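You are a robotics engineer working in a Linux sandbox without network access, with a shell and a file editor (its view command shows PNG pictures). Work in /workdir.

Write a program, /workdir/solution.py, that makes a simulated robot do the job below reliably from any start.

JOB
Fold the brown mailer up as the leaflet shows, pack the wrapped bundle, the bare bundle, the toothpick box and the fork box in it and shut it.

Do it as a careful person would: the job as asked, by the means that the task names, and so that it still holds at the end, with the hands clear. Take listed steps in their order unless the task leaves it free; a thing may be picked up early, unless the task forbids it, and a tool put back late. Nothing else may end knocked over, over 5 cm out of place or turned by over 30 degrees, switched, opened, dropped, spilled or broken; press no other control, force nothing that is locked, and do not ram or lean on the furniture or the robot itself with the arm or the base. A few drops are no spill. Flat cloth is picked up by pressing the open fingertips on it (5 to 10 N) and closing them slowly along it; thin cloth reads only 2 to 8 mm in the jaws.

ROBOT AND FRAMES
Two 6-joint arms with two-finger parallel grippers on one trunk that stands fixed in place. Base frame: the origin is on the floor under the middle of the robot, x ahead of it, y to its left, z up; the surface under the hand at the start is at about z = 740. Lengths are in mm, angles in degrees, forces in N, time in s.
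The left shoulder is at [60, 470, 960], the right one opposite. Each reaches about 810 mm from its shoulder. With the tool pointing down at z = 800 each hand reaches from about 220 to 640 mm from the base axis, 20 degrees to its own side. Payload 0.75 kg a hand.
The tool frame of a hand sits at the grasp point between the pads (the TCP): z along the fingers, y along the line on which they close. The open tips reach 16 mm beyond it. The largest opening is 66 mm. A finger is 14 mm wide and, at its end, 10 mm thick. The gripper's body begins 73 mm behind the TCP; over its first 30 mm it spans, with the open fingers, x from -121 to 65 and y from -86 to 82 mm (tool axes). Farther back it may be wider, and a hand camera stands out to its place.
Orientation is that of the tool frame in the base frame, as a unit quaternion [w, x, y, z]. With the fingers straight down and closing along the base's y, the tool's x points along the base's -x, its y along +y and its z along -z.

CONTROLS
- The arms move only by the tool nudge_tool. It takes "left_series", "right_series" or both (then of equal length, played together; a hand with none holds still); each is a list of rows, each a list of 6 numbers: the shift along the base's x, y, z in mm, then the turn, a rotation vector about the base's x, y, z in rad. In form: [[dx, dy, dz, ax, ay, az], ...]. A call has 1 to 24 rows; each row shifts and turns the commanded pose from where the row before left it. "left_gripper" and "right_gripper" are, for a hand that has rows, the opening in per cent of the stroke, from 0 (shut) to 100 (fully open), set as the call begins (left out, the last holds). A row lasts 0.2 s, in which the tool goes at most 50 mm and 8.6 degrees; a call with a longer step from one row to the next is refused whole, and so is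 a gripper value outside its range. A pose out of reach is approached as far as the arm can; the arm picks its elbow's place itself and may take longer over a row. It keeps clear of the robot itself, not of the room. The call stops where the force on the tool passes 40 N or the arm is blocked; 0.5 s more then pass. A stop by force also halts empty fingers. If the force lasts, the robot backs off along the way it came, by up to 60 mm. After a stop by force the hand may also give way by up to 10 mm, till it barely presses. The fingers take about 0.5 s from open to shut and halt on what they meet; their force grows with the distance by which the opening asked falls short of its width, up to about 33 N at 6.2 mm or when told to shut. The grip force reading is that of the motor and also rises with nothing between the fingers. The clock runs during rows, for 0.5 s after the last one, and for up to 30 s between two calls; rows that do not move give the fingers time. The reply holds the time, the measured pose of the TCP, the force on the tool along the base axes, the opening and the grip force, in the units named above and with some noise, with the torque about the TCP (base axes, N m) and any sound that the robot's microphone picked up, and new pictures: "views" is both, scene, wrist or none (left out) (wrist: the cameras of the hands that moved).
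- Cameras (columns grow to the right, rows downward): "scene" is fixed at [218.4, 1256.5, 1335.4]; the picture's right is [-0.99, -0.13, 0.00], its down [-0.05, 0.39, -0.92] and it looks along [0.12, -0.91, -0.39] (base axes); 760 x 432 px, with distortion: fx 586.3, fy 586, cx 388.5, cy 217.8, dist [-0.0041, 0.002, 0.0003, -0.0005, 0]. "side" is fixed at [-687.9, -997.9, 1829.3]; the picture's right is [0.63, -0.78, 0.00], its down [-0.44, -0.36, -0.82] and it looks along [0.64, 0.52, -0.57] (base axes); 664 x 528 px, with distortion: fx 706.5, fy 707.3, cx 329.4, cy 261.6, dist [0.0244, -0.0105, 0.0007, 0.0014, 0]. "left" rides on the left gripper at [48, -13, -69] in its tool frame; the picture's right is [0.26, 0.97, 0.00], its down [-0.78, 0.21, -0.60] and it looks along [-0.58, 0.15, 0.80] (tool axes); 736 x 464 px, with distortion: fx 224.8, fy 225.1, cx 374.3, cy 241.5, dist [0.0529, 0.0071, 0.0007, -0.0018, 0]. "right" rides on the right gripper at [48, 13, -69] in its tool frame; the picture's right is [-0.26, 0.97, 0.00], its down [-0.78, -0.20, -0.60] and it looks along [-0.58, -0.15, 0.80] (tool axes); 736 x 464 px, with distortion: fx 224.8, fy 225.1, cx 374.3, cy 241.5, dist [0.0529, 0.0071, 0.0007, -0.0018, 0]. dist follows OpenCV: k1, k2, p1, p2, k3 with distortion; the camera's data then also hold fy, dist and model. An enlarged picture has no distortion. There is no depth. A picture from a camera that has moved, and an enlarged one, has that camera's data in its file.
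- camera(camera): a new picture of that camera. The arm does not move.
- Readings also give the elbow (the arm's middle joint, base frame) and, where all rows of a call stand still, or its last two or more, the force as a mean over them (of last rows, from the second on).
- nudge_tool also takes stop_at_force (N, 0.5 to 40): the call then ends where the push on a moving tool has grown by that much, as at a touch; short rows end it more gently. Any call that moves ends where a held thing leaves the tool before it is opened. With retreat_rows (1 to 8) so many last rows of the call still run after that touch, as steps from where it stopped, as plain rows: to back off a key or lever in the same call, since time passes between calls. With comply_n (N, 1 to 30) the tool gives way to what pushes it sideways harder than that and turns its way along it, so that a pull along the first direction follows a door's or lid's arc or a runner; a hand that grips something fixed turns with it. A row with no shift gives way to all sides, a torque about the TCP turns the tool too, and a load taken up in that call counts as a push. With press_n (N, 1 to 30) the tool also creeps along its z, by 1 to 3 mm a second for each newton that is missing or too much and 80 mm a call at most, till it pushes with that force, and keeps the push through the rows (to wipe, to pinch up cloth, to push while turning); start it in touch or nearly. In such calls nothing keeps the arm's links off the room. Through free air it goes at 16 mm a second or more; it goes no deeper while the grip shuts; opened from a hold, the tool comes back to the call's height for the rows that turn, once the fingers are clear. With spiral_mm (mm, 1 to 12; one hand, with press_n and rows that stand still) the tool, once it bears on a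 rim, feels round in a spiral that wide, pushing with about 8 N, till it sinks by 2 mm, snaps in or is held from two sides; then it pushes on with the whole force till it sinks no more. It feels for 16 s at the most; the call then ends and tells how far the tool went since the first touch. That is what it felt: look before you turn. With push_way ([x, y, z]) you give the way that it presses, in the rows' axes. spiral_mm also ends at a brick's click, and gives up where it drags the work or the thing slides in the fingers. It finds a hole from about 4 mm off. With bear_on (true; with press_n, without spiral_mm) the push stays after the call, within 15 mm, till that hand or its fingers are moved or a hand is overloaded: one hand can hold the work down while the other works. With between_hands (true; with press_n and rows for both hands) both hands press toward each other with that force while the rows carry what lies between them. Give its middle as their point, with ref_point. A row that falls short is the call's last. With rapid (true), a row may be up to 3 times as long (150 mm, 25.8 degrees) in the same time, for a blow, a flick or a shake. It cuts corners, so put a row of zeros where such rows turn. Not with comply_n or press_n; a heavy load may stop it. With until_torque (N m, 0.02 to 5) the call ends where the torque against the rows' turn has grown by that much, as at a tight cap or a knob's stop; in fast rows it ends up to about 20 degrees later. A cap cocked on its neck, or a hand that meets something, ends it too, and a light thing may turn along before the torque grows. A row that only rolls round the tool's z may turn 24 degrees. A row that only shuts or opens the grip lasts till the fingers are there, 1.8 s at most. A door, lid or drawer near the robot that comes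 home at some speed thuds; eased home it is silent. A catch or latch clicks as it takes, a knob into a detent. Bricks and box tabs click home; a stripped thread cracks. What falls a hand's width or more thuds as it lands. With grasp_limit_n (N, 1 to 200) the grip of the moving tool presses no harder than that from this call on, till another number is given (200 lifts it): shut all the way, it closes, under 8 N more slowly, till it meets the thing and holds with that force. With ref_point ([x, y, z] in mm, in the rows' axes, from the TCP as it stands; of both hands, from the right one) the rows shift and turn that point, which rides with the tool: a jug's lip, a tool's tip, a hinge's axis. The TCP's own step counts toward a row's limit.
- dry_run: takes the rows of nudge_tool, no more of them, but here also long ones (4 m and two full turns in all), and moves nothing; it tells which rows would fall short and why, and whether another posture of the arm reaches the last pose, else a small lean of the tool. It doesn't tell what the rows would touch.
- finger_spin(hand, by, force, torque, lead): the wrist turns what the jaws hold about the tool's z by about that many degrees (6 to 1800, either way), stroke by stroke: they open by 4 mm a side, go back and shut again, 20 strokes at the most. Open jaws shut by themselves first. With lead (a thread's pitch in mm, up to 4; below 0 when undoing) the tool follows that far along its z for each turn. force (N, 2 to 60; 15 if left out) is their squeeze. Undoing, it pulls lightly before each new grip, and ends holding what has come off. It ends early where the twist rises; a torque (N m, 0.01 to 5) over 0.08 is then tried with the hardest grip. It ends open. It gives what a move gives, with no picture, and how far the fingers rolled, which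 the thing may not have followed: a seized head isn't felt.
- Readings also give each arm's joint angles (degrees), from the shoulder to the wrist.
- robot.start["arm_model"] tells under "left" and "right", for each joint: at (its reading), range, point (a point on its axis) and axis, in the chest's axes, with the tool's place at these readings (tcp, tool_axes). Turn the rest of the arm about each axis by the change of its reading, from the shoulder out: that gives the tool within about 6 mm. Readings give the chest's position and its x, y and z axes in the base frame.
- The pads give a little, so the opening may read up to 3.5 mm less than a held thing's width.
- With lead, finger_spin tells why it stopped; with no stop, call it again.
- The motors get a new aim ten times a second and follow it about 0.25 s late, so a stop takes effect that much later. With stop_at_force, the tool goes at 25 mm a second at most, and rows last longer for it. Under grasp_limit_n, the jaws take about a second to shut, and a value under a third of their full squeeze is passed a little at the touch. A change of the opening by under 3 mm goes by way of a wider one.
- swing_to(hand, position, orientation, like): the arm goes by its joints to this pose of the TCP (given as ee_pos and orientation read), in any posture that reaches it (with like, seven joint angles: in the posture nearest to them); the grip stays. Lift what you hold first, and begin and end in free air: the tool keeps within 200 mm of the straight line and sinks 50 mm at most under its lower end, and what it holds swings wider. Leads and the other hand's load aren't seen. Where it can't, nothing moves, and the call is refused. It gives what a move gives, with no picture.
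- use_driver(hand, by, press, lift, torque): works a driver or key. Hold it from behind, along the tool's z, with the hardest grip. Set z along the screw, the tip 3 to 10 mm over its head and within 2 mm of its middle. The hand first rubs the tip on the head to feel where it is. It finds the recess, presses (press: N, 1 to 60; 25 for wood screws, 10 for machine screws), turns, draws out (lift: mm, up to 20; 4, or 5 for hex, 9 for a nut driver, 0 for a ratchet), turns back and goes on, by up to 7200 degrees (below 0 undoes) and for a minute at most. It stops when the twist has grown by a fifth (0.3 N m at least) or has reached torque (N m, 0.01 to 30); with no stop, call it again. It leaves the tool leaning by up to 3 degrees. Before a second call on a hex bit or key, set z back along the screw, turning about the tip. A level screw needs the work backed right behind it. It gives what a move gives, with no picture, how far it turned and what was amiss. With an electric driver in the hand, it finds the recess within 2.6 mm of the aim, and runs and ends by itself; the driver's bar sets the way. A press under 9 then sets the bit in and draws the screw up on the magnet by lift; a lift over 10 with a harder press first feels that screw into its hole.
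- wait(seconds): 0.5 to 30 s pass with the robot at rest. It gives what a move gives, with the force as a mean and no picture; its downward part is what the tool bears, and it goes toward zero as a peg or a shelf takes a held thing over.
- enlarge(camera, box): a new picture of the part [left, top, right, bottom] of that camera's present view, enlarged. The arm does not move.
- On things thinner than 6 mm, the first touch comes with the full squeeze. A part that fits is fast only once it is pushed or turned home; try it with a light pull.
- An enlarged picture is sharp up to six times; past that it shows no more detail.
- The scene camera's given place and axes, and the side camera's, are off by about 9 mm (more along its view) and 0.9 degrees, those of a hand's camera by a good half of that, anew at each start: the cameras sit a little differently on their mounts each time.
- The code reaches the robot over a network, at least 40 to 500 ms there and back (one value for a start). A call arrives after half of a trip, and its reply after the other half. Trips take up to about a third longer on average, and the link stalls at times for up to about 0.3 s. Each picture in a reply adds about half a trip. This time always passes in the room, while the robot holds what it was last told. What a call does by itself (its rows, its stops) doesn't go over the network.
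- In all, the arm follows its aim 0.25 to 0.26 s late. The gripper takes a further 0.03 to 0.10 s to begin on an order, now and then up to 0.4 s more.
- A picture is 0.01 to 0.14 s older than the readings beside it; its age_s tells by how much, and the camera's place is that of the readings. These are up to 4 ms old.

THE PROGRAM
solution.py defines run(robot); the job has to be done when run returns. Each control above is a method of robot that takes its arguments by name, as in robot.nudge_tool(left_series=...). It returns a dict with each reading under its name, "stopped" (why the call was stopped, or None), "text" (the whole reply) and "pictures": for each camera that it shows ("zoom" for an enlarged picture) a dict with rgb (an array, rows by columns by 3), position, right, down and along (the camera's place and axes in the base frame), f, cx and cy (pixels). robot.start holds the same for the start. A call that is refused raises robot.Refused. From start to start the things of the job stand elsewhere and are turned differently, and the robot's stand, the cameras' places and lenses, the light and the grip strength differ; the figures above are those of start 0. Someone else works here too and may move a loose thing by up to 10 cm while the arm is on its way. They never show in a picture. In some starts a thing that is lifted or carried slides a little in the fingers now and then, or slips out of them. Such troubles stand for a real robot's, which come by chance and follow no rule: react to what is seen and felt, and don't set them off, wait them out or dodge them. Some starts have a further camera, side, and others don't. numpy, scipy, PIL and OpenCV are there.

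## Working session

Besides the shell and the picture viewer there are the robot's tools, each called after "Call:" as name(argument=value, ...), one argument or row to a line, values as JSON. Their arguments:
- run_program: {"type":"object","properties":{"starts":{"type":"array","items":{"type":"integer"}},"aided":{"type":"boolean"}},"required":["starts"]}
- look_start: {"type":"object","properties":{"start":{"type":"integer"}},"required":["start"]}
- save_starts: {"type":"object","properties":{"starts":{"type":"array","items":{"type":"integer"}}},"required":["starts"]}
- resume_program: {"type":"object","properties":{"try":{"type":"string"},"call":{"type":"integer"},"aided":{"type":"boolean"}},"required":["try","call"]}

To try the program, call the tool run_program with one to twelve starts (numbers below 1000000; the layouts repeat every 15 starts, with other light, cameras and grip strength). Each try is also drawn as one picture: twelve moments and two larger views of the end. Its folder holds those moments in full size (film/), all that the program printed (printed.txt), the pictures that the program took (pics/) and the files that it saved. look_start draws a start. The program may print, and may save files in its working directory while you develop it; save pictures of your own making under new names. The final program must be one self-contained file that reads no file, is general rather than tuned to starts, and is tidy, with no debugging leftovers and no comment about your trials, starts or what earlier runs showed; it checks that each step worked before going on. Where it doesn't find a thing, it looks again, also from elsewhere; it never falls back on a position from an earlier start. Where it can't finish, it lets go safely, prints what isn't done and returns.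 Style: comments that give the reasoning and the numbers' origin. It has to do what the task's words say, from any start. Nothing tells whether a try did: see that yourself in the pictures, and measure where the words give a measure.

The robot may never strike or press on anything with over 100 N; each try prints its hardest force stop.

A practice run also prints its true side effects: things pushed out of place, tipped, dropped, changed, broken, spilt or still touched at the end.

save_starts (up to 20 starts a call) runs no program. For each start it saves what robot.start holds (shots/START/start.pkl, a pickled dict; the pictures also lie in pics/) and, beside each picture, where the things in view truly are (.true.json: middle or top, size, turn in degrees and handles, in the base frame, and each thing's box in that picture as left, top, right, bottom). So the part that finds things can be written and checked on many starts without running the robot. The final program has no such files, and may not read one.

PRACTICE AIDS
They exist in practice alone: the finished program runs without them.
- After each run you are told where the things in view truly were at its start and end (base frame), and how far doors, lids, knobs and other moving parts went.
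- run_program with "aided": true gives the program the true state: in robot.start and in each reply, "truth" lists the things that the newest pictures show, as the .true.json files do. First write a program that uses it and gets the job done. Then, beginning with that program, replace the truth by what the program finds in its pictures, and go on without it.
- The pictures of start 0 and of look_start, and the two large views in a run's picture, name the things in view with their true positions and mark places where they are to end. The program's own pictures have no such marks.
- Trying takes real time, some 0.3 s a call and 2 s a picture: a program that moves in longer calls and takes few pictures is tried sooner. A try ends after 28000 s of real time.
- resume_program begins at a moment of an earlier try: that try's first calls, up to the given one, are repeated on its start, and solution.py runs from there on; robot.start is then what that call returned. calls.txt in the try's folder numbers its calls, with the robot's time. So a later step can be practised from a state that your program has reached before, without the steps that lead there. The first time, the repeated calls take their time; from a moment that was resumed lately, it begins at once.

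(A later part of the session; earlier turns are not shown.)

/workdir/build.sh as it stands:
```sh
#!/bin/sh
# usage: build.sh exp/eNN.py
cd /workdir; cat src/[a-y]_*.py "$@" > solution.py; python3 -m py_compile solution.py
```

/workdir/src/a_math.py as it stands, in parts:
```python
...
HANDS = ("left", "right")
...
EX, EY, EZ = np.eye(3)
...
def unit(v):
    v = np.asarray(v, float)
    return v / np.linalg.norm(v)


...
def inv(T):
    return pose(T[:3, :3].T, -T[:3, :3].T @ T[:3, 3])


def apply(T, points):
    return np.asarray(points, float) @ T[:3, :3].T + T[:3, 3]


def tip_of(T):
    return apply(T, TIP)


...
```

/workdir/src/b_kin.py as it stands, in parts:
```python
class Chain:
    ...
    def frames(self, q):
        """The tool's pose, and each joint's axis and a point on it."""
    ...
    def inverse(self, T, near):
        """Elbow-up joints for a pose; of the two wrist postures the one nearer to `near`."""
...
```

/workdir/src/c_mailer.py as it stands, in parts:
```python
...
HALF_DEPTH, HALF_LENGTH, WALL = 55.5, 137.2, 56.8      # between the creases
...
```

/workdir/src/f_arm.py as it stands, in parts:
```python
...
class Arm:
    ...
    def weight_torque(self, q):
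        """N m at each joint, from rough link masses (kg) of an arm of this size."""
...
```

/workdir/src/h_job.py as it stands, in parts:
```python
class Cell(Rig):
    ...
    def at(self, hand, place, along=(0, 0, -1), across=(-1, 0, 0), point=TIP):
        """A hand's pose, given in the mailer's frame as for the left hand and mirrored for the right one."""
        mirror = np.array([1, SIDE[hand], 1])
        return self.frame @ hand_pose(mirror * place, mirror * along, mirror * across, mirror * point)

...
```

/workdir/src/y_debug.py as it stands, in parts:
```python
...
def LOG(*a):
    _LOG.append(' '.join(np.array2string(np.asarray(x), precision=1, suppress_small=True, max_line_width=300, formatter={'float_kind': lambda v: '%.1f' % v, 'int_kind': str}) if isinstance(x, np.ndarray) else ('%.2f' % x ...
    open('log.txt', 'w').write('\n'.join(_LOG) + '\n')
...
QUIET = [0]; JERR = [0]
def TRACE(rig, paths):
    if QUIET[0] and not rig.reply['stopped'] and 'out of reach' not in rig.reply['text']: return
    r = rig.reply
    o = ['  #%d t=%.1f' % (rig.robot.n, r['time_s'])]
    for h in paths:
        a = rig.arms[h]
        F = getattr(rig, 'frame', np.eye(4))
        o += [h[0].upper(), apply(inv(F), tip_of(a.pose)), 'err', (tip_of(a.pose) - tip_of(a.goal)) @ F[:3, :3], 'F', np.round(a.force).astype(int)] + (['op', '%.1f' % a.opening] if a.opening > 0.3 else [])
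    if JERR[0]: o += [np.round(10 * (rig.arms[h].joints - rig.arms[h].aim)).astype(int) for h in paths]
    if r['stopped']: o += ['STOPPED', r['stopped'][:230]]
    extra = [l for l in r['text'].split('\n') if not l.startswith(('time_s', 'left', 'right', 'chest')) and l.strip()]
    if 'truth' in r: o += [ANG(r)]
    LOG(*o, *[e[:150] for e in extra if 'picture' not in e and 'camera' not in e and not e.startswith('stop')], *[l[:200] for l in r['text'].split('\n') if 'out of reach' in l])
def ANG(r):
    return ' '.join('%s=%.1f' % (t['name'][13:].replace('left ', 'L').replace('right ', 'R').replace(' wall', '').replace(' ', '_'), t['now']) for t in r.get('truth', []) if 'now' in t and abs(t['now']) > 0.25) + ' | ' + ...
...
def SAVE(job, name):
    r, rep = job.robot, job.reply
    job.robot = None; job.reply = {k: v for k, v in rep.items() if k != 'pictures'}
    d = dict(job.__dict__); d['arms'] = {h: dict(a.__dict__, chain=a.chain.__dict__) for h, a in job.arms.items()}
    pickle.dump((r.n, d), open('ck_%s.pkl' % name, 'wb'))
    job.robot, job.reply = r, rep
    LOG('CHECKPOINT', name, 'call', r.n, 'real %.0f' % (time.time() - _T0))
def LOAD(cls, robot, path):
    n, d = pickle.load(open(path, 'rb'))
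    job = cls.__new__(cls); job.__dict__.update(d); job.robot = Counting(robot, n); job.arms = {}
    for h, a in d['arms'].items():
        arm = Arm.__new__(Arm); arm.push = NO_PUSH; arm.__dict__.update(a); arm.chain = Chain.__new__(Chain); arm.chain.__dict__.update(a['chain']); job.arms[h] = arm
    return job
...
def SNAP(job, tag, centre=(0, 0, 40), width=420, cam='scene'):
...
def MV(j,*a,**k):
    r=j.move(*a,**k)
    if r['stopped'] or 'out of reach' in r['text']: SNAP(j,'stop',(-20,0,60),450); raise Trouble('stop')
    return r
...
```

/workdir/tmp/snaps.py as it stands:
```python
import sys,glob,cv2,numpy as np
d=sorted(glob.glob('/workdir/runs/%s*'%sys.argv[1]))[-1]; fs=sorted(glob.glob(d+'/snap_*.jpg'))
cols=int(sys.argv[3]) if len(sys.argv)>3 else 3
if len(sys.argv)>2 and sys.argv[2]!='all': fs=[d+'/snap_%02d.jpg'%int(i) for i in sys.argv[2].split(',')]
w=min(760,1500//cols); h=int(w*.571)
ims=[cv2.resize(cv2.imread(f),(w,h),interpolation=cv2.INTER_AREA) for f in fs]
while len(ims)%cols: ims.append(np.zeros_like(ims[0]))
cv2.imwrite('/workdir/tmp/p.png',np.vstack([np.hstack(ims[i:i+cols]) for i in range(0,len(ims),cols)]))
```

Call:
resume_program(
  try="007_start4",
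  call=6,
  aided=true,
)

```text
start 4: the program ran to its end; ended at 38 s after 9 calls; force stops 1, the hardest at 40 N; side effects: sample box back is still touched; picture: runs/022_start4/film.png
truly, at the start (base frame, mm): brown mailer middle [379.0, 57.0, 741.0], turned -99.0 degrees; wrapped bundle middle [453.0, 365.0, 750.0], turned -85.0 degrees; brown mailer inside top [383.0, 56.0, 743.0], turned -99.0 degrees; bare bundle middle [526.0, -305.0, 750.0], turned -96.0 degrees; toothpick box middle [355.0, 471.0, 750.0], turned -35.0 degrees; fork box middle [414.0, -402.0, 750.0], turned -6.0 degrees; brown mailer right wall top middle [347.0, -138.0, 741.0], turned to 0.0 degrees (shut 90.0, open 0.0); brown mailer right inner wall middle [342.0, -169.0, 741.0], turned to 0.0 degrees (shut 90.0, open 0.0); brown mailer right outer wall middle [352.0, -107.0, 741.0], turned to 0.0 degrees (shut 90.0, open 0.0); brown mailer left front ear middle [323.0, 226.0, 741.0], turned to -0.0 degrees (shut 90.0, open 0.0); brown mailer left outer wall middle [406.0, 221.0, 741.0], turned to 0.0 degrees (shut 90.0, open 0.0); brown mailer right front ear middle [272.0, -86.0, 741.0], turned to -0.0 degrees (shut 90.0, open 0.0); brown mailer left wall top middle [411.0, 252.0, 741.0], turned to 0.0 degrees (shut 90.0, open 0.0); brown mailer left inner wall middle [416.0, 283.0, 741.0], turned to 0.0 degrees (shut 90.0, open 0.0); brown mailer right back ear middle [435.0, -113.0, 741.0], turned to 0.0 degrees (shut 90.0, open 0.0); brown mailer left back ear middle [486.0, 200.0, 741.0], turned to 0.0 degrees (shut 90.0, open 0.0)
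truly, at the end (base frame, mm): brown mailer middle [389.0, 54.0, 742.0], turned -98.0 degrees; wrapped bundle middle [453.0, 365.0, 750.0], turned -85.0 degrees; brown mailer inside top [393.0, 54.0, 743.0], turned -98.0 degrees; bare bundle middle [526.0, -305.0, 750.0], turned -96.0 degrees; toothpick box middle [355.0, 471.0, 750.0], turned -35.0 degrees; fork box middle [414.0, -402.0, 750.0], turned -6.0 degrees; brown mailer back wall middle [473.0, 43.0, 741.0], turned to 0.0 degrees (shut 90.0, open 0.0); brown mailer front wall middle [306.0, 66.0, 742.0], turned to -0.1 degrees (shut 90.0, open 0.0); brown mailer lid middle [554.0, 31.0, 742.0], turned to 0.1 degrees (shut 90.0, open 0.0); brown mailer right front ear middle [286.0, -91.0, 742.0], turned to 0.0 degrees (shut 90.0, open 0.0); brown mailer left back ear middle [493.0, 200.0, 742.0], turned to 0.2 degrees (shut 90.0, open 0.0); brown mailer left lid wing middle [575.0, 177.0, 742.0], turned to 0.2 degrees (shut 90.0, open 0.0); brown mailer left outer wall middle [412.0, 219.0, 742.0], turned to 0.2 degrees (shut 90.0, open 0.0); brown mailer tuck flap middle [632.0, 21.0, 742.0], turned to -0.0 degrees (shut 90.0, open 0.0); brown mailer right back ear middle [449.0, -114.0, 742.0], turned to 0.7 degrees (shut 90.0, open 0.0); brown mailer right outer wall middle [366.0, -110.0, 742.0], turned to 0.7 degrees (shut 90.0, open 0.0)
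truly, parts that move: brown mailer right wall top turns from 90 (shut) to 0 (open) degrees: 0 at the start, 0 to 0 on the way, 0 at the end; brown mailer right inner wall turns from 90 (shut) to 0 (open) degrees: 0 at the start, 0 to 0 on the way, 0 at the end; brown mailer right outer wall turns from 90 (shut) to 0 (open) degrees: 0 at the start, 0 to 0.7 on the way, 0.7 at the end; brown mailer left front ear turns from 90 (shut) to 0 (open) degrees: -0 at the start, -0 to -0 on the way, -0 at the end; brown mailer left outer wall turns from 90 (shut) to 0 (open) degrees: 0 at the start, 0 to 0.2 on the way, 0.2 at the end; brown mailer right front ear turns from 90 (shut) to 0 (open) degrees: -0 at the start, -0 to -0 on the way, 0 at the end; brown mailer left wall top turns from 90 (shut) to 0 (open) degrees: 0 at the start, 0 to 0 on the way, 0 at the end; brown mailer left inner wall turns from 90 (shut) to 0 (open) degrees: 0 at the start, 0 to 0 on the way, 0 at the end
```

```bash
cd /workdir; cat runs/022*/log.txt | tail -n +4; python3 tmp/snaps.py 022 all 2
```

```text
  #10 t=33.0 R [-129.0 -36.6 3.0] err [-2.0 -1.6 -2.0] F [-1 -4 4] L [85.1 24.1 7.8] err [0.1 -0.9 -0.2] F [3 -2 4]  | 379,57,741/-9/0
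  #11 t=35.0 R [-127.0 -34.1 2.1] err [-2.0 0.9 2.1] F [-4 -10 9] L [84.4 25.4 2.4] err [-0.6 0.4 -0.6] F [5 -4 15]  | 379,57,742/-9/0
  #12 t=36.3 R [-124.4 -32.9 2.2] err [-5.4 2.1 2.2] F [-10 -15 7]  | 379,57,742/-9/0
  #13 t=37.1 R [-119.4 -33.7 1.9] err [-0.4 1.3 1.9] F [-20 -18 7] L [84.5 25.4 2.5] err [-0.5 0.4 -0.5] F [-2 9 12]  | 380,57,742/-9/0
  #14 t=38.2 R [-114.3 -35.1 3.4] err [4.7 -0.1 0.5] F [0 -1 0] STOPPED stopped in row 1 (left hand): the force on the tool passed its limit at 40 N (the readings are from after the stop); the commanded pose is now the measured one Rback_ear=0.7 Router=0.7 | 389,54,742/-8/0
SNAP 1 stop Rback_ear=0.7 Router=0.7 | 389,54,742/-8/0
TROUBLE stop
```

```bash
cd /workdir; cat > exp/e15.py <<'E'


def go(robot):
    j=LOAD(Cell,robot,'/workdir/runs/007_start4/ck_survey.pkl'); JERR[0]=1
    E=np.array([7,0,16.]); X,Y,Z=j.frame[:3,:3].T
    P=lambda x,z,lean=0:j.at('right',(x,35,z+2),(np.tan(np.radians(lean)),0,-1),(1,0,0),E)
    hold=lambda z:j.at('left',(85,25,z))
    mv=lambda *a,**k:MV(j,*a,**k)
    mv({'right':P(-120,90)},grip={'right':0})
    mv({'right':P(-120,40),'left':hold(30)},grip={'left':0,'right':0},free=HANDS)
    mv({'right':P(-120,5),'left':hold(8)},speed=40,free=HANDS)
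    H=lambda n:(hold(3),-12*Z-n*X)
    mv({'right':[P(-118,0),(P(-118,0),-2*Z)],'left':[hold(3),H(0)]},speed=10)
    def arc(a,n,t=0):
        c,s=np.cos(np.radians(a)),np.sin(np.radians(a))
        return P(HALF_DEPTH-167.5*c,167.5*s),n*X+t*Z
    mv({'right':(P(-112,0),-1*Z),'left':H(0)},speed=10)
    for n in (1,2): mv({'right':arc(0,n,-0.5),'left':H(n/2)},speed=10)
    for A in (0.3,0.6,1,2,4,7,10,15,20):
        mv({'right':arc(A,2,min(A/15,1)),'left':H(1)},speed=15)
    SNAP(j,'20',(-20,0,60),450)
    SAVE(j,'a')
E
./build.sh exp/e15.py
```

```text
(no output)
```

Call:
resume_program(
  try="007_start4",
  call=6,
  aided=true,
)

```text
start 4: the program ran to its end; ended at 48 s after 18 calls; force stops 0; side effects: sample box back is still touched; picture: runs/023_start4/film.png
truly, at the start (base frame, mm): brown mailer middle [379.0, 57.0, 741.0], turned -99.0 degrees; wrapped bundle middle [453.0, 365.0, 750.0], turned -85.0 degrees; brown mailer inside top [383.0, 56.0, 743.0], turned -99.0 degrees; bare bundle middle [526.0, -305.0, 750.0], turned -96.0 degrees; toothpick box middle [355.0, 471.0, 750.0], turned -35.0 degrees; fork box middle [414.0, -402.0, 750.0], turned -6.0 degrees; brown mailer right wall top middle [347.0, -138.0, 741.0], turned to 0.0 degrees (shut 90.0, open 0.0); brown mailer right inner wall middle [342.0, -169.0, 741.0], turned to 0.0 degrees (shut 90.0, open 0.0); brown mailer right outer wall middle [352.0, -107.0, 741.0], turned to 0.0 degrees (shut 90.0, open 0.0); brown mailer left front ear middle [323.0, 226.0, 741.0], turned to -0.0 degrees (shut 90.0, open 0.0); brown mailer left outer wall middle [406.0, 221.0, 741.0], turned to 0.0 degrees (shut 90.0, open 0.0); brown mailer right front ear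 middle [272.0, -86.0, 741.0], turned to -0.0 degrees (shut 90.0, open 0.0); brown mailer left wall top middle [411.0, 252.0, 741.0], turned to 0.0 degrees (shut 90.0, open 0.0); brown mailer left inner wall middle [416.0, 283.0, 741.0], turned to 0.0 degrees (shut 90.0, open 0.0); brown mailer right back ear middle [435.0, -113.0, 741.0], turned to 0.0 degrees (shut 90.0, open 0.0); brown mailer left back ear middle [486.0, 200.0, 741.0], turned to 0.0 degrees (shut 90.0, open 0.0)
truly, at the end (base frame, mm): brown mailer middle [380.0, 56.0, 741.0], turned -99.0 degrees; wrapped bundle middle [453.0, 365.0, 750.0], turned -85.0 degrees; brown mailer inside top [384.0, 55.0, 743.0], turned -99.0 degrees; bare bundle middle [526.0, -305.0, 750.0], turned -96.0 degrees; toothpick box middle [355.0, 471.0, 750.0], turned -35.0 degrees; fork box middle [414.0, -402.0, 750.0], turned -6.0 degrees; brown mailer back wall middle [463.0, 43.0, 741.0], turned to -0.0 degrees (shut 90.0, open 0.0); brown mailer front wall middle [297.0, 69.0, 742.0], turned to 0.8 degrees (shut 90.0, open 0.0); brown mailer lid middle [544.0, 29.0, 741.0], turned to 0.0 degrees (shut 90.0, open 0.0); brown mailer left back ear middle [487.0, 199.0, 742.0], turned to 0.0 degrees (shut 90.0, open 0.0); brown mailer right front ear middle [273.0, -87.0, 742.0], turned to -0.0 degrees (shut 90.0, open 0.0); brown mailer left lid wing middle [569.0, 174.0, 742.0], turned to 0.0 degrees (shut 90.0, open 0.0); brown mailer left outer wall middle [406.0, 220.0, 742.0], turned to 0.4 degrees (shut 90.0, open 0.0); brown mailer tuck flap middle [622.0, 17.0, 742.0], turned to -0.0 degrees (shut 90.0, open 0.0); brown mailer right outer wall middle [354.0, -108.0, 742.0], turned to 0.3 degrees (shut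 90.0, open 0.0); brown mailer right back ear middle [436.0, -113.0, 742.0], turned to 0.0 degrees (shut 90.0, open 0.0)
truly, parts that move: brown mailer right wall top turns from 90 (shut) to 0 (open) degrees: 0 at the start, 0 to 0 on the way, 0 at the end; brown mailer right inner wall turns from 90 (shut) to 0 (open) degrees: 0 at the start, 0 to 0 on the way, 0 at the end; brown mailer right outer wall turns from 90 (shut) to 0 (open) degrees: 0 at the start, 0 to 0.3 on the way, 0.3 at the end; brown mailer left front ear turns from 90 (shut) to 0 (open) degrees: -0 at the start, -0 to -0 on the way, -0 at the end; brown mailer left outer wall turns from 90 (shut) to 0 (open) degrees: 0 at the start, 0 to 0.4 on the way, 0.4 at the end; brown mailer right front ear turns from 90 (shut) to 0 (open) degrees: -0 at the start, -0 to -0 on the way, -0 at the end; brown mailer left wall top turns from 90 (shut) to 0 (open) degrees: 0 at the start, 0 to 0 on the way, 0 at the end; brown mailer left inner wall turns from 90 (shut) to 0 (open) degrees: 0 at the start, 0 to 0 on the way, 0 at the end
```

```bash
cd /workdir; cat runs/023*/log.txt | tail -n +4; python3 tmp/snaps.py 023 all 2
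```

```text
  #10 t=32.8 R [-128.2 -35.6 6.0] err [-1.2 -0.6 -1.0] F [0 -3 4] L [83.1 26.0 5.7] err [-1.9 1.0 -2.3] F [-3 4 4] [1 1 1 -1 0 0] [0 4 -2 0 6 -3]  | 379,57,741/-9/0
  #11 t=34.9 R [-124.5 -33.8 2.1] err [0.5 1.2 0.1] F [-1 -4 7] L [84.6 25.1 2.4] err [-0.4 0.1 -0.6] F [1 0 14] [0 0 0 -1 -3 0] [0 1 -2 0 2 -3]  | 379,56,742/-9/0
  #12 t=36.1 R [-119.6 -33.6 2.3] err [-0.6 1.4 0.3] F [-7 -16 4] L [84.5 25.1 2.4] err [-0.5 0.1 -0.6] F [1 0 15] [0 1 -2 1 -1 -2] [0 1 -1 0 2 -3]  | 379,56,742/-9/0
  #13 t=37.0 R [-119.4 -33.6 2.2] err [-0.4 1.4 0.2] F [-9 -12 4] L [84.6 25.1 2.4] err [-0.4 0.1 -0.6] F [-5 8 13] [1 1 -2 0 -1 1] [0 1 -2 0 2 -3]  | 379,56,742/-9/0
  #14 t=37.8 R [-119.4 -33.7 2.1] err [-0.4 1.3 0.1] F [-10 -5 4] L [84.6 25.1 2.4] err [-0.4 0.1 -0.6] F [12 -8 13] [1 1 -2 0 -1 1] [0 1 -2 0 2 -2]  | 379,56,742/-9/0
  #15 t=38.7 R [-119.1 -34.3 2.0] err [-0.1 0.7 -0.9] F [-6 9 0] L [84.8 25.0 2.4] err [-0.2 0.0 -0.6] F [11 -6 14] [0 1 -1 0 -2 0] [0 0 0 0 0 -2]  | 380,56,742/-9/0
  #16 t=39.5 R [-118.6 -34.4 3.1] err [0.4 0.6 -0.7] F [-10 -7 -2] L [84.9 25.0 2.4] err [-0.1 0.0 -0.6] F [11 -6 14] [0 4 -6 -1 4 -1] [0 1 0 0 0 -1] back=0.5 | 380,56,742/-9/0
  #17 t=40.4 R [-118.4 -34.5 3.5] err [0.6 0.5 -1.4] F [-4 15 -7] L [85.0 25.1 2.4] err [0.0 0.1 -0.6] F [10 -6 13] [0 5 -6 -1 4 0] [0 1 -1 0 0 -1] back=0.6 | 380,56,742/-9/1
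  #18 t=41.3 R [-118.2 -34.6 6.1] err [0.7 0.4 -1.8] F [-4 12 -7] L [85.0 25.1 2.4] err [0.0 0.1 -0.6] F [10 -5 13] [0 4 -5 -2 3 0] [0 1 -1 0 0 -1] back=1.4 | 380,56,743/-9/1
  #19 t=42.3 R [-117.8 -34.8 12.6] err [0.8 0.2 -1.0] F [-7 7 -8] L [85.1 25.1 2.4] err [0.1 0.1 -0.6] F [9 -6 14] [0 3 -4 -2 3 -1] [0 1 -1 0 0 -1] back=3.6 front=0.4 | 380,56,745/-9/4
  #20 t=43.6 R [-97.3 -36.6 25.1] err [20.4 -1.6 2.7] F [1 2 -7] L [85.0 25.0 2.4] err [0.0 -0.0 -0.6] F [8 -4 15] [-16 0 -5 -14 0 1] [0 1 -1 0 0 -1] front=0.8 Louter=0.4 Router=0.3 | 380,56,741/-9/0
  #21 t=44.8 R [-96.4 -36.7 33.9] err [20.1 -1.7 2.8] F [0 0 -6] L [84.9 24.9 2.5] err [-0.1 -0.1 -0.5] F [9 -4 14] [-16 0 -7 -12 2 0] [0 1 -1 0 0 -1] front=0.8 Louter=0.4 Router=0.3 | 380,56,741/-9/0
  #22 t=46.5 R [-94.0 -37.1 49.2] err [19.3 -2.1 3.8] F [0 0 -7] L [85.0 24.9 2.5] err [-0.0 -0.1 -0.5] F [8 -4 13] [-15 -3 -2 -13 -1 -1] [0 0 1 0 -2 0] front=0.8 Louter=0.4 Router=0.3 | 380,56,741/-9/0
  #23 t=48.2 R [-88.6 -37.7 62.3] err [20.3 -2.7 3.0] F [-1 1 -7] L [85.0 24.9 2.5] err [-0.0 -0.1 -0.5] F [7 -3 12] [-16 -2 -2 -13 -2 0] [0 0 1 0 -2 0] front=0.8 Louter=0.4 Router=0.3 | 380,56,741/-9/0
SNAP 1 20 front=0.8 Louter=0.4 Router=0.3 | 380,56,741/-9/0
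CHECKPOINT a call 24 real 34
```

```bash
cd /workdir; cat >> src/y_debug.py <<'E'
def NOW(r,name):
    for t in r.get('truth',[]):
        if t['name']=='brown mailer '+name: return t['now']
    return np.nan
E
cat > exp/e15.py <<'E'


def go(robot):
    j=LOAD(Cell,robot,'/workdir/runs/007_start4/ck_survey.pkl'); QUIET[0]=1
    X,Y,Z=j.frame[:3,:3].T; R=j.arms['right']
    hold=lambda z:j.at('left',(85,35,z))
    mv=lambda *a,**k:MV(j,*a,**k)
    H=lambda n:(hold(3),-12*Z-n*X)
    mv({'left':hold(30)},grip={'left':0},free=['left'])
    mv({'left':[hold(3),H(0)]},speed=20)
    for f in (-1,1):
        P=lambda x,z,lean=0:j.at('right',(x,35,z+2),(np.tan(np.radians(lean)),0,-1),(f,0,0),(7*f,0,16))
        def arc(a,n,t=0):
            c,s=np.cos(np.radians(a)),np.sin(np.radians(a))
            return P(HALF_DEPTH-167.5*c,167.5*s),n*X+t*Z
        mv({'right':P(-120,60),'left':H(0)},grip={'right':0},free=['right'])
        for N in (2,4):
            mv({'right':P(-120,5),'left':H(0)},speed=40,free=['right'])
            mv({'right':[P(-118,0),(P(-118,0),-2*Z),(P(-112,0),-1*Z)],'left':H(0)},speed=10)
            mv({'right':arc(0,N,-0.5),'left':H(N/2)},speed=10); o=[]
            for A in (1,2,3,4,5,6,7,8,10,12,14,16,18,20):
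                r=mv({'right':arc(A,N,min(A/15,1)),'left':H(N/2)},speed=15)
                p=apply(inv(j.frame),tip_of(R.pose)); b=NOW(r,'back wall')
                o.append('%.1f/%.1f(z%.1f e%.1f)'%(b,NOW(r,'front wall'),p[2]-2-167.5*np.sin(np.radians(b))-56.5*np.sin(np.radians(NOW(r,'front wall'))),(tip_of(R.pose)-tip_of(R.goal))@X))
                if b<A-3: break
            LOG(f,N,*o,ANG(r))
            if A==20: SNAP(j,'20',(-20,0,60),450)
            mv({'right':[arc(A,0)[0],P(-125,167.5*np.sin(np.radians(A))+10),P(-125,60)],'left':H(0)},speed=40)
E
./build.sh exp/e15.py
```

```text
(no output)
```

Call:
resume_program(
  try="007_start4",
  call=6,
  aided=true,
)

```text
start 4: the program ran to its end; ended at 105 s after 65 calls; force stops 0; side effects: sample box back is still touched; picture: runs/024_start4/film.png
truly, at the start (base frame, mm): brown mailer middle [379.0, 57.0, 741.0], turned -99.0 degrees; wrapped bundle middle [453.0, 365.0, 750.0], turned -85.0 degrees; brown mailer inside top [383.0, 56.0, 743.0], turned -99.0 degrees; bare bundle middle [526.0, -305.0, 750.0], turned -96.0 degrees; toothpick box middle [355.0, 471.0, 750.0], turned -35.0 degrees; fork box middle [414.0, -402.0, 750.0], turned -6.0 degrees; brown mailer right wall top middle [347.0, -138.0, 741.0], turned to 0.0 degrees (shut 90.0, open 0.0); brown mailer right inner wall middle [342.0, -169.0, 741.0], turned to 0.0 degrees (shut 90.0, open 0.0); brown mailer right outer wall middle [352.0, -107.0, 741.0], turned to 0.0 degrees (shut 90.0, open 0.0); brown mailer left front ear middle [323.0, 226.0, 741.0], turned to -0.0 degrees (shut 90.0, open 0.0); brown mailer left outer wall middle [406.0, 221.0, 741.0], turned to 0.0 degrees (shut 90.0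, open 0.0); brown mailer right front ear middle [272.0, -86.0, 741.0], turned to -0.0 degrees (shut 90.0, open 0.0); brown mailer left wall top middle [411.0, 252.0, 741.0], turned to 0.0 degrees (shut 90.0, open 0.0); brown mailer left inner wall middle [416.0, 283.0, 741.0], turned to 0.0 degrees (shut 90.0, open 0.0); brown mailer right back ear middle [435.0, -113.0, 741.0], turned to 0.0 degrees (shut 90.0, open 0.0); brown mailer left back ear middle [486.0, 200.0, 741.0], turned to 0.0 degrees (shut 90.0, open 0.0)
truly, at the end (base frame, mm): brown mailer middle [393.0, 53.0, 746.0], turned -96.0 degrees; wrapped bundle middle [453.0, 365.0, 750.0], turned -85.0 degrees; brown mailer inside top [398.0, 53.0, 747.0], turned -96.0 degrees; bare bundle middle [526.0, -305.0, 750.0], turned -96.0 degrees; toothpick box middle [355.0, 471.0, 750.0], turned -35.0 degrees; fork box middle [414.0, -402.0, 750.0], turned -6.0 degrees; brown mailer back wall middle [477.0, 44.0, 741.0], turned to 4.4 degrees (shut 90.0, open 0.0); brown mailer front wall middle [310.0, 62.0, 752.0], turned to 0.7 degrees (shut 90.0, open 0.0); brown mailer lid middle [559.0, 34.0, 742.0], turned to 0.3 degrees (shut 90.0, open 0.0); brown mailer left back ear middle [493.0, 201.0, 742.0], turned to 0.3 degrees (shut 90.0, open 0.0); brown mailer left lid wing middle [576.0, 180.0, 742.0], turned to 0.2 degrees (shut 90.0, open 0.0); brown mailer left outer wall middle [412.0, 218.0, 746.0], turned to 0.9 degrees (shut 90.0, open 0.0); brown mailer right front ear middle [294.0, -95.0, 752.0], turned to -0.0 degrees (shut 90.0, open 0.0); brown mailer tuck flap middle [637.0, 25.0, 742.0], turned to -0.0 degrees (shut 90.0, open 0.0); brown mailer left wall top middle [416.0, 250.0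, 747.0], turned to -0.1 degrees (shut 90.0, open 0.0); brown mailer right back ear middle [458.0, -114.0, 742.0], turned to 0.1 degrees (shut 90.0, open 0.0)
truly, parts that move: brown mailer right wall top turns from 90 (shut) to 0 (open) degrees: 0 at the start, 0 to 0 on the way, 0 at the end; brown mailer right inner wall turns from 90 (shut) to 0 (open) degrees: 0 at the start, 0 to 0 on the way, -0 at the end; brown mailer right outer wall turns from 90 (shut) to 0 (open) degrees: 0 at the start, 0 to 1.3 on the way, 1.3 at the end; brown mailer left front ear turns from 90 (shut) to 0 (open) degrees: -0 at the start, -0 to -0 on the way, -0 at the end; brown mailer left outer wall turns from 90 (shut) to 0 (open) degrees: 0 at the start, 0 to 1.6 on the way, 0.9 at the end; brown mailer right front ear turns from 90 (shut) to 0 (open) degrees: -0 at the start, -0 to -0 on the way, -0 at the end; brown mailer left wall top turns from 90 (shut) to 0 (open) degrees: 0 at the start, -0.1 to 0 on the way, -0.1 at the end; brown mailer left inner wall turns from 90 (shut) to 0 (open) degrees: 0 at the start, 0 to 0 on the way, 0 at the end
```

```bash
cd /workdir; cat runs/024*/log.txt
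```

```text
-1 2 0.9/-0.0(z-0.1 e-0.1) 1.1/-0.0(z-0.2 e0.0) 2.1/-0.0(z-0.2 e0.1) 3.0/0.2(z0.1 e0.3) 4.1/0.6(z0.1 e0.3) 0.0/0.8(z17.8 e18.3) front=0.8 | 380,57,742/-9/0
-1 4 0.4/0.5(z-1.1 e15.6) 1.4/0.5(z-1.1 e15.6) 2.4/0.5(z-1.1 e15.8) 3.4/0.5(z-1.4 e15.7) 4.2/0.6(z-1.3 e15.8) 5.3/1.1(z-1.0 e15.8) 6.2/1.5(z-1.2 e15.7) 7.1/1.9(z-0.9 e15.9) 9.3/2.9(z-0.9 e16.2) 11.3/3.7(z-0.7 e16.3) 13.1/4.4(z-0.6 e16.8) 14.6/5.1(z-0.3 e16.5) 17.5/5.3(z-1.3 e17.6) 19.8/5.3(z-1.2 e18.1) back=19.8 front=5.3 lid=0.3 Lback_ear=0.3 Louter=1.0 Router=0.7 | 397,53,761/-7/20
SNAP 1 20 back=19.8 front=5.3 lid=0.3 Lback_ear=0.3 Louter=1.0 Router=0.7 | 397,53,761/-7/20
1 2 2.8/0.4(z-7.2 e15.7) 4.1/0.4(z-7.1 e15.9) 5.0/0.4(z-6.7 e15.8) 6.2/0.4(z-6.4 e16.0) 7.5/0.4(z-5.5 e16.3) 7.6/0.4(z-4.6 e15.9) 7.9/0.4(z-2.3 e15.8) 4.6/0.4(z11.6 e17.7) back=4.6 front=0.4 Lback_ear=0.3 Louter=1.1 Router=0.9 | 393,53,746/-7/5
1 4 5.0/0.4(z-13.7 e17.4) 5.8/0.4(z-14.1 e17.4) 7.3/0.4(z-13.6 e17.9) 8.4/0.4(z-13.8 e17.9) 9.5/0.7(z-13.7 e18.3) 10.2/1.0(z-13.6 e18.7) 11.3/1.5(z-13.8 e19.1) 12.3/1.9(z-14.0 e19.3) 14.4/2.7(z-13.5 e20.0) 16.1/3.4(z-13.7 e20.8) 17.8/3.9(z-13.2 e21.2) 20.1/4.8(z-13.4 e22.3) 22.3/4.8(z-13.2 e23.2) 24.4/4.8(z-13.2 e24.2) back=24.4 front=4.8 lid=0.3 Lback_ear=0.3 Louter=1.6 Router=1.3 | 399,52,765/-6/25
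SNAP 2 20 back=24.4 front=4.8 lid=0.3 Lback_ear=0.3 Louter=1.6 Router=1.3 | 399,52,765/-6/25
```

```bash
cd /workdir; python3 - <<'E'
p='src/y_debug.py'; s=open(p).read()
s=s.replace("def TRACE(rig, paths):\n","""DATA = []
def TRACE(rig, paths):
    for h in paths:
        a = rig.arms[h]; DATA.append((h, a.chain.inverse(a.sent, a.joints), a.joints.copy(), a.force.copy(), np.array(rig.reply[h + '_torque']), a.weight_torque(a.joints), a.heading.copy(), a.aim.copy()))
    pickle.dump(DATA, open('data.pkl', 'wb'))
""")
open(p,'w').write(s)
E
cat > exp/e15.py <<'E'


def go(robot):
    j=LOAD(Cell,robot,'/workdir/runs/007_start4/ck_survey.pkl'); QUIET[0]=1
    X,Y,Z=j.frame[:3,:3].T; R=j.arms['right']
    hold=lambda z:j.at('left',(90,35,z))
    mv=lambda *a,**k:MV(j,*a,**k)
    H=lambda n:(hold(3),-14*Z-n*X)
    mv({'left':hold(30)},grip={'left':0},free=['left'])
    mv({'left':[hold(3),H(0)]},speed=20)
    f=1
    P=lambda x,z,lean=-4:j.at('right',(x,35,z+2),(np.tan(np.radians(lean)),0,-1),(f,0,0),(7*f,0,16))
    def arc(a,n,t=0):
        c,s=np.cos(np.radians(a)),np.sin(np.radians(a))
        return P(HALF_DEPTH-167.5*c,167.5*s,-4+min(a,15)),n*X+t*Z
    def note(tag):
        r=j.reply; p=apply(inv(j.frame),tip_of(R.pose)); rad=unit((tip_of(R.pose)-R.chain.shoulder)*[1,1,0])
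        LOG(tag,p,'e%.1f'%((tip_of(R.pose)-tip_of(R.goal))@X),'Ft %.1f'%(R.force@np.cross(rad,EZ)),'Fz %.0f'%R.force[2],ANG(r))
    mv({'right':P(-120,60),'left':H(0)},grip={'right':0},free=['right'])
    N=2
    for k in range(3):
        mv({'right':P(-120,5),'left':H(0)},speed=40,free=['right'])
        mv({'right':[P(-118,0),(P(-118,0),-2*Z),(P(-112,0),-1*Z)],'left':H(0)},speed=10)
        mv({'right':arc(0,N,-0.5),'left':H(N/3)},speed=10)
        r=mv({'right':[arc(A,N,min(A/15,1)) for A in (2,4,6,8,10)],'left':H(N/3)},speed=15); note('try')
        if NOW(r,'back wall')>6: break
        mv({'right':[arc(10,0)[0],P(-125,40)],'left':H(0)},speed=40)
    for A in ((15,20),(25,30),(35,40),(45,50),(55,60)):
        mv({'right':[arc(a,N*(1 if a<45 else 0.7),1) for a in A],'left':H(N/3)},speed=25); note(A[1])
    SNAP(j,'60',(0,0,100),550); SAVE(j,'60')
    for a in (57,54,51,48,45,42,39):
        mv({'right':arc(a,0,0),'left':H(0)},speed=25); note(a)
    mv({'right':P(-140,130,10),'left':H(0)},speed=60); note('off')
    for k in range(3): j.reply=j.robot.wait(seconds=20); note('wait')
    SNAP(j,'end',(0,0,100),550)
E
./build.sh exp/e15.py
```

```text
(no output)
```

Call:
resume_program(
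  try="007_start4",
  call=6,
  aided=true,
)

```text
start 4: the program ran to its end; ended at 29 s after 4 calls; force stops 0; side effects: sample box back is still touched; picture: runs/025_start4/film.png
truly, at the start (base frame, mm): brown mailer middle [379.0, 57.0, 741.0], turned -99.0 degrees; wrapped bundle middle [453.0, 365.0, 750.0], turned -85.0 degrees; brown mailer inside top [383.0, 56.0, 743.0], turned -99.0 degrees; bare bundle middle [526.0, -305.0, 750.0], turned -96.0 degrees; toothpick box middle [355.0, 471.0, 750.0], turned -35.0 degrees; fork box middle [414.0, -402.0, 750.0], turned -6.0 degrees; brown mailer right wall top middle [347.0, -138.0, 741.0], turned to 0.0 degrees (shut 90.0, open 0.0); brown mailer right inner wall middle [342.0, -169.0, 741.0], turned to 0.0 degrees (shut 90.0, open 0.0); brown mailer right outer wall middle [352.0, -107.0, 741.0], turned to 0.0 degrees (shut 90.0, open 0.0); brown mailer left front ear middle [323.0, 226.0, 741.0], turned to -0.0 degrees (shut 90.0, open 0.0); brown mailer left outer wall middle [406.0, 221.0, 741.0], turned to 0.0 degrees (shut 90.0, open 0.0); brown mailer right front ear middle [272.0, -86.0, 741.0], turned to -0.0 degrees (shut 90.0, open 0.0); brown mailer left wall top middle [411.0, 252.0, 741.0], turned to 0.0 degrees (shut 90.0, open 0.0); brown mailer left inner wall middle [416.0, 283.0, 741.0], turned to 0.0 degrees (shut 90.0, open 0.0); brown mailer right back ear middle [435.0, -113.0, 741.0], turned to 0.0 degrees (shut 90.0, open 0.0); brown mailer left back ear middle [486.0, 200.0, 741.0], turned to 0.0 degrees (shut 90.0, open 0.0)
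truly, at the end (base frame, mm): brown mailer middle [379.0, 57.0, 742.0], turned -99.0 degrees; wrapped bundle middle [453.0, 365.0, 750.0], turned -85.0 degrees; brown mailer inside top [383.0, 56.0, 743.0], turned -99.0 degrees; bare bundle middle [526.0, -305.0, 750.0], turned -96.0 degrees; toothpick box middle [355.0, 471.0, 750.0], turned -35.0 degrees; fork box middle [414.0, -402.0, 750.0], turned -6.0 degrees; brown mailer back wall middle [462.0, 43.0, 741.0], turned to -0.0 degrees (shut 90.0, open 0.0); brown mailer lid middle [543.0, 30.0, 741.0], turned to 0.0 degrees (shut 90.0, open 0.0); brown mailer left back ear middle [486.0, 200.0, 742.0], turned to 0.0 degrees (shut 90.0, open 0.0); brown mailer right front ear middle [272.0, -86.0, 742.0], turned to -0.0 degrees (shut 90.0, open 0.0); brown mailer left lid wing middle [568.0, 175.0, 742.0], turned to 0.0 degrees (shut 90.0, open 0.0); brown mailer right outer wall middle [352.0, -107.0, 742.0], turned to 0.0 degrees (shut 90.0, open 0.0); brown mailer front wall middle [296.0, 70.0, 742.0], turned to -0.0 degrees (shut 90.0, open 0.0); brown mailer left outer wall middle [406.0, 221.0, 742.0], turned to 0.0 degrees (shut 90.0, open 0.0); brown mailer right wall top middle [347.0, -138.0, 742.0], turned to -0.0 degrees (shut 90.0, open 0.0); brown mailer tuck flap middle [621.0, 17.0, 742.0], turned to -0.0 degrees (shut 90.0, open 0.0)
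truly, parts that move: brown mailer right wall top turns from 90 (shut) to 0 (open) degrees: 0 at the start, 0 to 0 on the way, -0 at the end; brown mailer right inner wall turns from 90 (shut) to 0 (open) degrees: 0 at the start, 0 to 0 on the way, -0 at the end; brown mailer right outer wall turns from 90 (shut) to 0 (open) degrees: 0 at the start, 0 to 0 on the way, 0 at the end; brown mailer left front ear turns from 90 (shut) to 0 (open) degrees: -0 at the start, -0 to -0 on the way, -0 at the end; brown mailer left outer wall turns from 90 (shut) to 0 (open) degrees: 0 at the start, 0 to 0 on the way, 0 at the end; brown mailer right front ear turns from 90 (shut) to 0 (open) degrees: -0 at the start, -0 to -0 on the way, -0 at the end; brown mailer left wall top turns from 90 (shut) to 0 (open) degrees: 0 at the start, 0 to 0 on the way, 0 at the end; brown mailer left inner wall turns from 90 (shut) to 0 (open) degrees: 0 at the start, 0 to 0 on the way, 0 at the end
```

```bash
cd /workdir; cat runs/025*/log.txt;  python3 tmp/snaps.py 025 all 2; cat > tmp/kp.py <<'E'
exec(open('/workdir/tmp/geom.py').read())
D=sum([pickle.load(open(glob.glob('/workdir/runs/%s*/data.pkl'%r)[0],'rb')) for r in sys.argv[1:]],[])
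for h in HANDS:
    A=[];
    for hh,qc,q,F,M,load,hd,aim in D:
        if hh!=h: continue
        T,ax,pt=CH[h].frames(q); tau=-((np.cross(T[:3,3]-pt,F/1000)+M)*ax).sum(1)
        A.append((qc-q,load,tau))
    A=np.array(A)
    for k in range(6):
        X=np.c_[A[:,0,k],np.ones(len(A))]
        if k in (1,2,3,4): X=np.c_[A[:,0,k],A[:,1,k]]
        c=np.linalg.lstsq(X,A[:,2,k],rcond=None)[0]; print(h,k,'kp %.2f other %.2f'%tuple(c),'res %.2f'%np.std(X@c-A[:,2,k]),'range',A[:,0,k].min().round(1),A[:,0,k].max().round(1))
E
python3 tmp/kp.py 025
```

```text
  #9 t=29.0 R [-62.3 -97.7 97.5] err [35.1 -33.2 19.3] F [-8 -13 0] L [89.8 34.9 2.4] err [-0.2 -0.1 -0.6] F [9 -8 15]  | 379,57,742/-9/0 right hand out of reach, approached as far as the arm can: row 12 (row 12: the arm would meet the other arm; short by 3.0 mm and 5.0 degrees)
SNAP 1 stop  | 379,57,742/-9/0
TROUBLE stop
left 0 kp 9.40 other -0.59 res 0.22 range 0.1 0.2
left 1 kp 10.94 other 0.64 res 0.62 range -0.7 0.5
left 2 kp 10.73 other -0.16 res 0.61 range -0.4 0.9
left 3 kp -0.08 other 2.59 res 0.03 range -0.2 0.3
left 4 kp -5.64 other -11.33 res 2.94 range -0.3 -0.1
left 5 kp 0.29 other -0.01 res 0.01 range -0.3 0.0
right 0 kp -0.00 other -0.00 res 0.00 range 6.0 6.0
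right 1 kp -0.07 other -0.12 res 0.00 range 4.9 4.9
right 2 kp 0.51 other -0.23 res 0.00 range -7.4 -7.4
right 3 kp -0.01 other -0.00 res 0.00 range -2.2 -2.2
right 4 kp -3.16 other -0.09 res 0.00 range 0.9 0.9
right 5 kp 0.00 other -0.00 res 0.00 range -65.3 -65.3
```

```bash
cd /workdir; python3 - <<'E'
p='exp/e15.py'; s=open(p).read()
s=s.replace("""    mv({'left':hold(30)},grip={'left':0},free=['left'])
""","""    mv({'right':j.at('right',(-120,100,90),(0,0,-1),(1,0,0))},grip={'right':0})
    mv({'left':hold(30)},grip={'left':0},free=['left'])
""")
open(p,'w').write(s)
E
./build.sh exp/e15.py
```

```text
(no output)
```

Call:
resume_program(
  try="007_start4",
  call=6,
  aided=true,
)

```text
start 4: the program ran to its end; ended at 150 s after 37 calls; force stops 0; side effects: sample box back is still touched; picture: runs/026_start4/film.png
truly, at the start (base frame, mm): brown mailer middle [379.0, 57.0, 741.0], turned -99.0 degrees; wrapped bundle middle [453.0, 365.0, 750.0], turned -85.0 degrees; brown mailer inside top [383.0, 56.0, 743.0], turned -99.0 degrees; bare bundle middle [526.0, -305.0, 750.0], turned -96.0 degrees; toothpick box middle [355.0, 471.0, 750.0], turned -35.0 degrees; fork box middle [414.0, -402.0, 750.0], turned -6.0 degrees; brown mailer right wall top middle [347.0, -138.0, 741.0], turned to 0.0 degrees (shut 90.0, open 0.0); brown mailer right inner wall middle [342.0, -169.0, 741.0], turned to 0.0 degrees (shut 90.0, open 0.0); brown mailer right outer wall middle [352.0, -107.0, 741.0], turned to 0.0 degrees (shut 90.0, open 0.0); brown mailer left front ear middle [323.0, 226.0, 741.0], turned to -0.0 degrees (shut 90.0, open 0.0); brown mailer left outer wall middle [406.0, 221.0, 741.0], turned to 0.0 degrees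 (shut 90.0, open 0.0); brown mailer right front ear middle [272.0, -86.0, 741.0], turned to -0.0 degrees (shut 90.0, open 0.0); brown mailer left wall top middle [411.0, 252.0, 741.0], turned to 0.0 degrees (shut 90.0, open 0.0); brown mailer left inner wall middle [416.0, 283.0, 741.0], turned to 0.0 degrees (shut 90.0, open 0.0); brown mailer right back ear middle [435.0, -113.0, 741.0], turned to 0.0 degrees (shut 90.0, open 0.0); brown mailer left back ear middle [486.0, 200.0, 741.0], turned to 0.0 degrees (shut 90.0, open 0.0)
truly, at the end (base frame, mm): brown mailer middle [382.0, 54.0, 754.0], turned -98.0 degrees; wrapped bundle middle [453.0, 365.0, 750.0], turned -85.0 degrees; brown mailer inside top [387.0, 54.0, 754.0], turned -98.0 degrees; bare bundle middle [526.0, -305.0, 750.0], turned -96.0 degrees; toothpick box middle [355.0, 471.0, 750.0], turned -35.0 degrees; fork box middle [414.0, -402.0, 750.0], turned -6.0 degrees; brown mailer back wall middle [465.0, 43.0, 742.0], turned to 12.4 degrees (shut 90.0, open 0.0); brown mailer lid middle [546.0, 32.0, 742.0], turned to 0.4 degrees (shut 90.0, open 0.0); brown mailer left back ear middle [484.0, 200.0, 742.0], turned to 0.1 degrees (shut 90.0, open 0.0); brown mailer left lid wing middle [567.0, 178.0, 742.0], turned to 0.1 degrees (shut 90.0, open 0.0); brown mailer front wall middle [301.0, 65.0, 772.0], turned to 0.7 degrees (shut 90.0, open 0.0); brown mailer left outer wall middle [405.0, 219.0, 754.0], turned to 1.4 degrees (shut 90.0, open 0.0); brown mailer tuck flap middle [624.0, 22.0, 742.0], turned to -0.0 degrees (shut 90.0, open 0.0); brown mailer left wall top middle [409.0, 250.0, 755.0], turned to -0.0 degrees (shut 90.0, open 0.0); brown mailer right front ear middle [282.0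, -92.0, 772.0], turned to -0.0 degrees (shut 90.0, open 0.0); brown mailer right back ear middle [442.0, -113.0, 742.0], turned to 0.1 degrees (shut 90.0, open 0.0)
truly, parts that move: brown mailer right wall top turns from 90 (shut) to 0 (open) degrees: 0 at the start, 0 to 0 on the way, -0 at the end; brown mailer right inner wall turns from 90 (shut) to 0 (open) degrees: 0 at the start, 0 to 0 on the way, 0 at the end; brown mailer right outer wall turns from 90 (shut) to 0 (open) degrees: 0 at the start, 0 to 1.2 on the way, 1.2 at the end; brown mailer left front ear turns from 90 (shut) to 0 (open) degrees: -0 at the start, -0 to -0 on the way, -0 at the end; brown mailer left outer wall turns from 90 (shut) to 0 (open) degrees: 0 at the start, 0 to 1.4 on the way, 1.4 at the end; brown mailer right front ear turns from 90 (shut) to 0 (open) degrees: -0 at the start, -0 to -0 on the way, -0 at the end; brown mailer left wall top turns from 90 (shut) to 0 (open) degrees: 0 at the start, 0 to 0 on the way, -0 at the end; brown mailer left inner wall turns from 90 (shut) to 0 (open) degrees: 0 at the start, 0 to 0 on the way, 0 at the end
```

```bash
cd /workdir; cat runs/026*/log.txt;  python3 tmp/snaps.py 026 all 2; python3 tmp/kp.py 026
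```

```text
try [-98.4 -38.5 31.2] e18.0 Ft -0.9 Fz -6 front=0.4 | 381,56,742/-9/0
try [-97.2 -39.6 30.7] e19.2 Ft -1.5 Fz -5 front=1.2 Louter=0.4 Router=0.3 | 382,55,742/-8/0
try [-111.9 -36.6 29.1] e4.5 Ft -6.6 Fz -5 back=8.9 front=2.6 Louter=0.4 Router=0.3 | 383,54,750/-8/9
20 [-103.0 -37.6 57.8] e5.8 Ft -5.8 Fz -7 back=18.8 front=5.0 lid=0.4 Louter=0.4 Router=0.3 | 386,54,760/-8/19
30 [-88.7 -36.6 86.1] e7.7 Ft -5.6 Fz -6 back=29.5 front=5.1 lid=0.5 Louter=0.4 Router=0.3 | 390,53,770/-8/30
40 [-69.0 -36.4 112.0] e10.7 Ft -4.3 Fz -6 back=40.6 front=5.1 lid=0.5 Louter=0.4 Router=0.3 | 396,52,778/-8/41
50 [-47.2 -37.7 133.5] e11.9 Ft 1.4 Fz -2 back=12.4 lid=0.5 front=0.8 Louter=0.5 | 383,54,754/-8/13
60 [-20.7 -39.8 148.3] e14.4 Ft 2.2 Fz -2 back=12.4 lid=0.5 front=0.8 Louter=1.3 | 383,54,753/-8/12
SNAP 1 60 back=12.4 lid=0.5 front=0.8 Louter=1.4 | 383,54,753/-8/12
CHECKPOINT 60 call 31 real 68
57 [-41.1 -36.7 139.4] e1.5 Ft -2.3 Fz 0 back=12.4 lid=0.5 front=0.8 Louter=1.4 | 383,54,754/-8/12
54 [-47.9 -36.1 136.2] e1.9 Ft -1.5 Fz 0 back=12.4 lid=0.5 front=0.8 Louter=1.4 | 383,54,754/-8/12
51 [-55.7 -35.5 132.0] e1.1 Ft -1.8 Fz 0 back=12.4 lid=0.5 front=0.8 Louter=1.4 | 383,54,754/-8/12
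48 [-62.8 -36.0 125.1] e0.7 Ft -1.6 Fz -1 back=12.4 lid=0.5 front=0.8 Louter=1.4 | 383,54,754/-8/12
45 [-68.8 -35.7 119.2] e1.0 Ft -0.9 Fz -2 back=12.4 lid=0.5 front=0.8 Louter=1.4 | 383,54,754/-8/12
42 [-74.9 -35.0 114.6] e0.9 Ft -1.7 Fz -1 back=12.4 lid=0.5 front=0.8 Louter=1.4 | 383,54,754/-8/12
39 [-79.9 -36.5 104.4] e1.6 Ft -1.4 Fz -0 back=12.4 lid=0.5 front=0.8 Louter=1.4 Router=1.2 | 383,54,754/-8/12
off [-145.9 -37.4 128.8] e1.0 Ft -1.0 Fz -4 back=12.4 lid=0.5 front=0.8 Louter=1.4 | 383,54,754/-8/12
wait [-145.9 -37.4 128.8] e1.0 Ft -1.0 Fz -4 back=12.4 lid=0.5 front=0.8 Louter=1.4 | 383,54,754/-8/12
wait [-145.9 -37.4 128.8] e1.0 Ft -1.0 Fz -4 back=12.4 lid=0.5 front=0.7 Louter=1.4 | 383,54,754/-8/12
wait [-145.9 -37.4 128.8] e1.0 Ft -1.0 Fz -4 back=12.4 lid=0.4 front=0.7 Louter=1.4 | 382,54,754/-8/12
SNAP 2 end back=12.4 lid=0.4 front=0.7 Louter=1.4 | 382,54,754/-8/12
left 0 kp 3.14 other 0.17 res 0.26 range 0.0 0.5
left 1 kp 13.85 other 0.43 res 1.52 range -0.4 0.4
left 2 kp 3.37 other 0.00 res 2.14 range -1.1 1.5
left 3 kp 0.76 other 1.60 res 0.09 range -0.3 0.7
left 4 kp 1.48 other 14.29 res 1.34 range -0.8 0.3
left 5 kp 0.07 other -0.03 res 0.02 range -0.4 0.1
right 0 kp 2.18 other -0.34 res 0.81 range -1.6 0.3
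right 1 kp -0.06 other -0.08 res 1.94 range -3.3 0.1
right 2 kp 4.63 other 1.21 res 2.97 range -2.2 0.1
right 3 kp 1.08 other -0.66 res 0.37 range -1.1 0.6
right 4 kp -0.23 other 89.79 res 2.55 range -0.0 1.5
right 5 kp 0.04 other -0.01 res 0.04 range -0.7 0.4
```

```bash
cd /workdir; python3 - <<'E'
exec(open('/workdir/tmp/geom.py').read())
D=pickle.load(open('/workdir/runs/026_start4/data.pkl','rb'))
for h in HANDS:
    A=[]
    for hh,qc,q,F,M,load,hd,aim in D:
        if hh!=h: continue
        T,ax,pt=CH[h].frames(q); tau=-((np.cross(T[:3,3]-pt,F/1000)+M)*ax).sum(1)
        A.append((qc-q,load,tau))
    A=np.array(A)
    for a in A[:22:(2 if h=='right' else 3)]: print(h[0],a[0,:5].round(1),a[2,:5].round(1))
    for k in range(5):
        X=np.c_[A[:,0,k],np.ones(len(A))]
        c=np.linalg.lstsq(X,A[:,2,k],rcond=None)[0]; print(h,k,'kp %.2f c %.2f'%tuple(c),'res %.2f'%np.std(X@c-A[:,2,k]))
E
```

```text
l [ 0.1 -0.4 -1.1 -0.3  0.3] [ 0.3 -2.5 -5.3 -0.1 -3.9]
l [ 0.1  0.4  0.9  0.2 -0.3] [0.6 8.6 4.3 0.1 0.1]
l [ 0.4  0.3  1.2  0.6 -0.4] [1.5 8.6 5.3 0.5 1. ]
l [ 0.1  0.2  1.4  0.2 -0.7] [ 0.7  6.1  1.8  0.3 -1. ]
l [ 0.2  0.2  1.4  0.2 -0.6] [ 0.1  7.8  3.5  0.1 -0.2]
l [ 0.5  0.2  1.4  0.5 -0.4] [0.9 8.9 5.6 0.3 1.2]
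l [ 0.4  0.3  1.2  0.6 -0.1] [ 1.7 10.1  7.1  0.6  2.1]
l [ 0.4  0.3  1.2  0.6 -0.2] [1.4 8.9 5.6 0.5 1.2]
left 0 kp 3.14 c 0.17 res 0.26
left 1 kp 13.89 c 3.85 res 1.52
left 2 kp 3.37 c 0.02 res 2.14
left 3 kp 0.77 c 0.08 res 0.09
left 4 kp 1.41 c 0.68 res 1.34
r [ 0.  -2.  -0.3  0.2  0.3] [0.3 0.7 3.1 0.  1.9]
r [ 0.1 -0.3 -1.1  0.6  0.8] [ 0.3 -2.3 -4.9  0.2 -3.3]
r [-0.5 -0.3 -1.2  0.3  0.9] [-0.4 -1.9 -4.7 -0.1 -3.3]
r [ 0.  -3.  -0.5  0.2  0.8] [-0.4  0.6  5.   0.2  4.2]
r [-0.3 -0.6 -0.4  0.3  0.1] [-0.5 -1.  -3.8 -0.2 -3. ]
r [-1.5 -0.6 -0.8 -1.1  0.4] [-4.   2.5  0.5 -1.6 -0.8]
r [-0.3 -2.8 -1.1  0.5  0.8] [-0.4 -3.7 -2.1 -0.1 -0.1]
r [-0.3 -0.5 -0.9 -0.   0.8] [-1.1 -0.9 -4.6 -0.4 -3.6]
r [-1.  -3.3 -0.3 -1.   0.5] [-3.5  0.7  4.9 -1.   4.1]
r [-1.2 -3.1 -1.4 -0.3  0.8] [-3.2 -3.5 -2.1 -1.4 -0.1]
r [-0.3 -0.6 -1.7 -0.   1.2] [ 0.6 -2.2 -4.3 -0.4 -3. ]
right 0 kp 2.18 c -0.34 res 0.81
right 1 kp -0.05 c -0.63 res 1.94
right 2 kp 4.40 c 3.73 res 3.07
right 3 kp 1.09 c -0.30 res 0.35
right 4 kp -2.34 c 1.93 res 2.98
```

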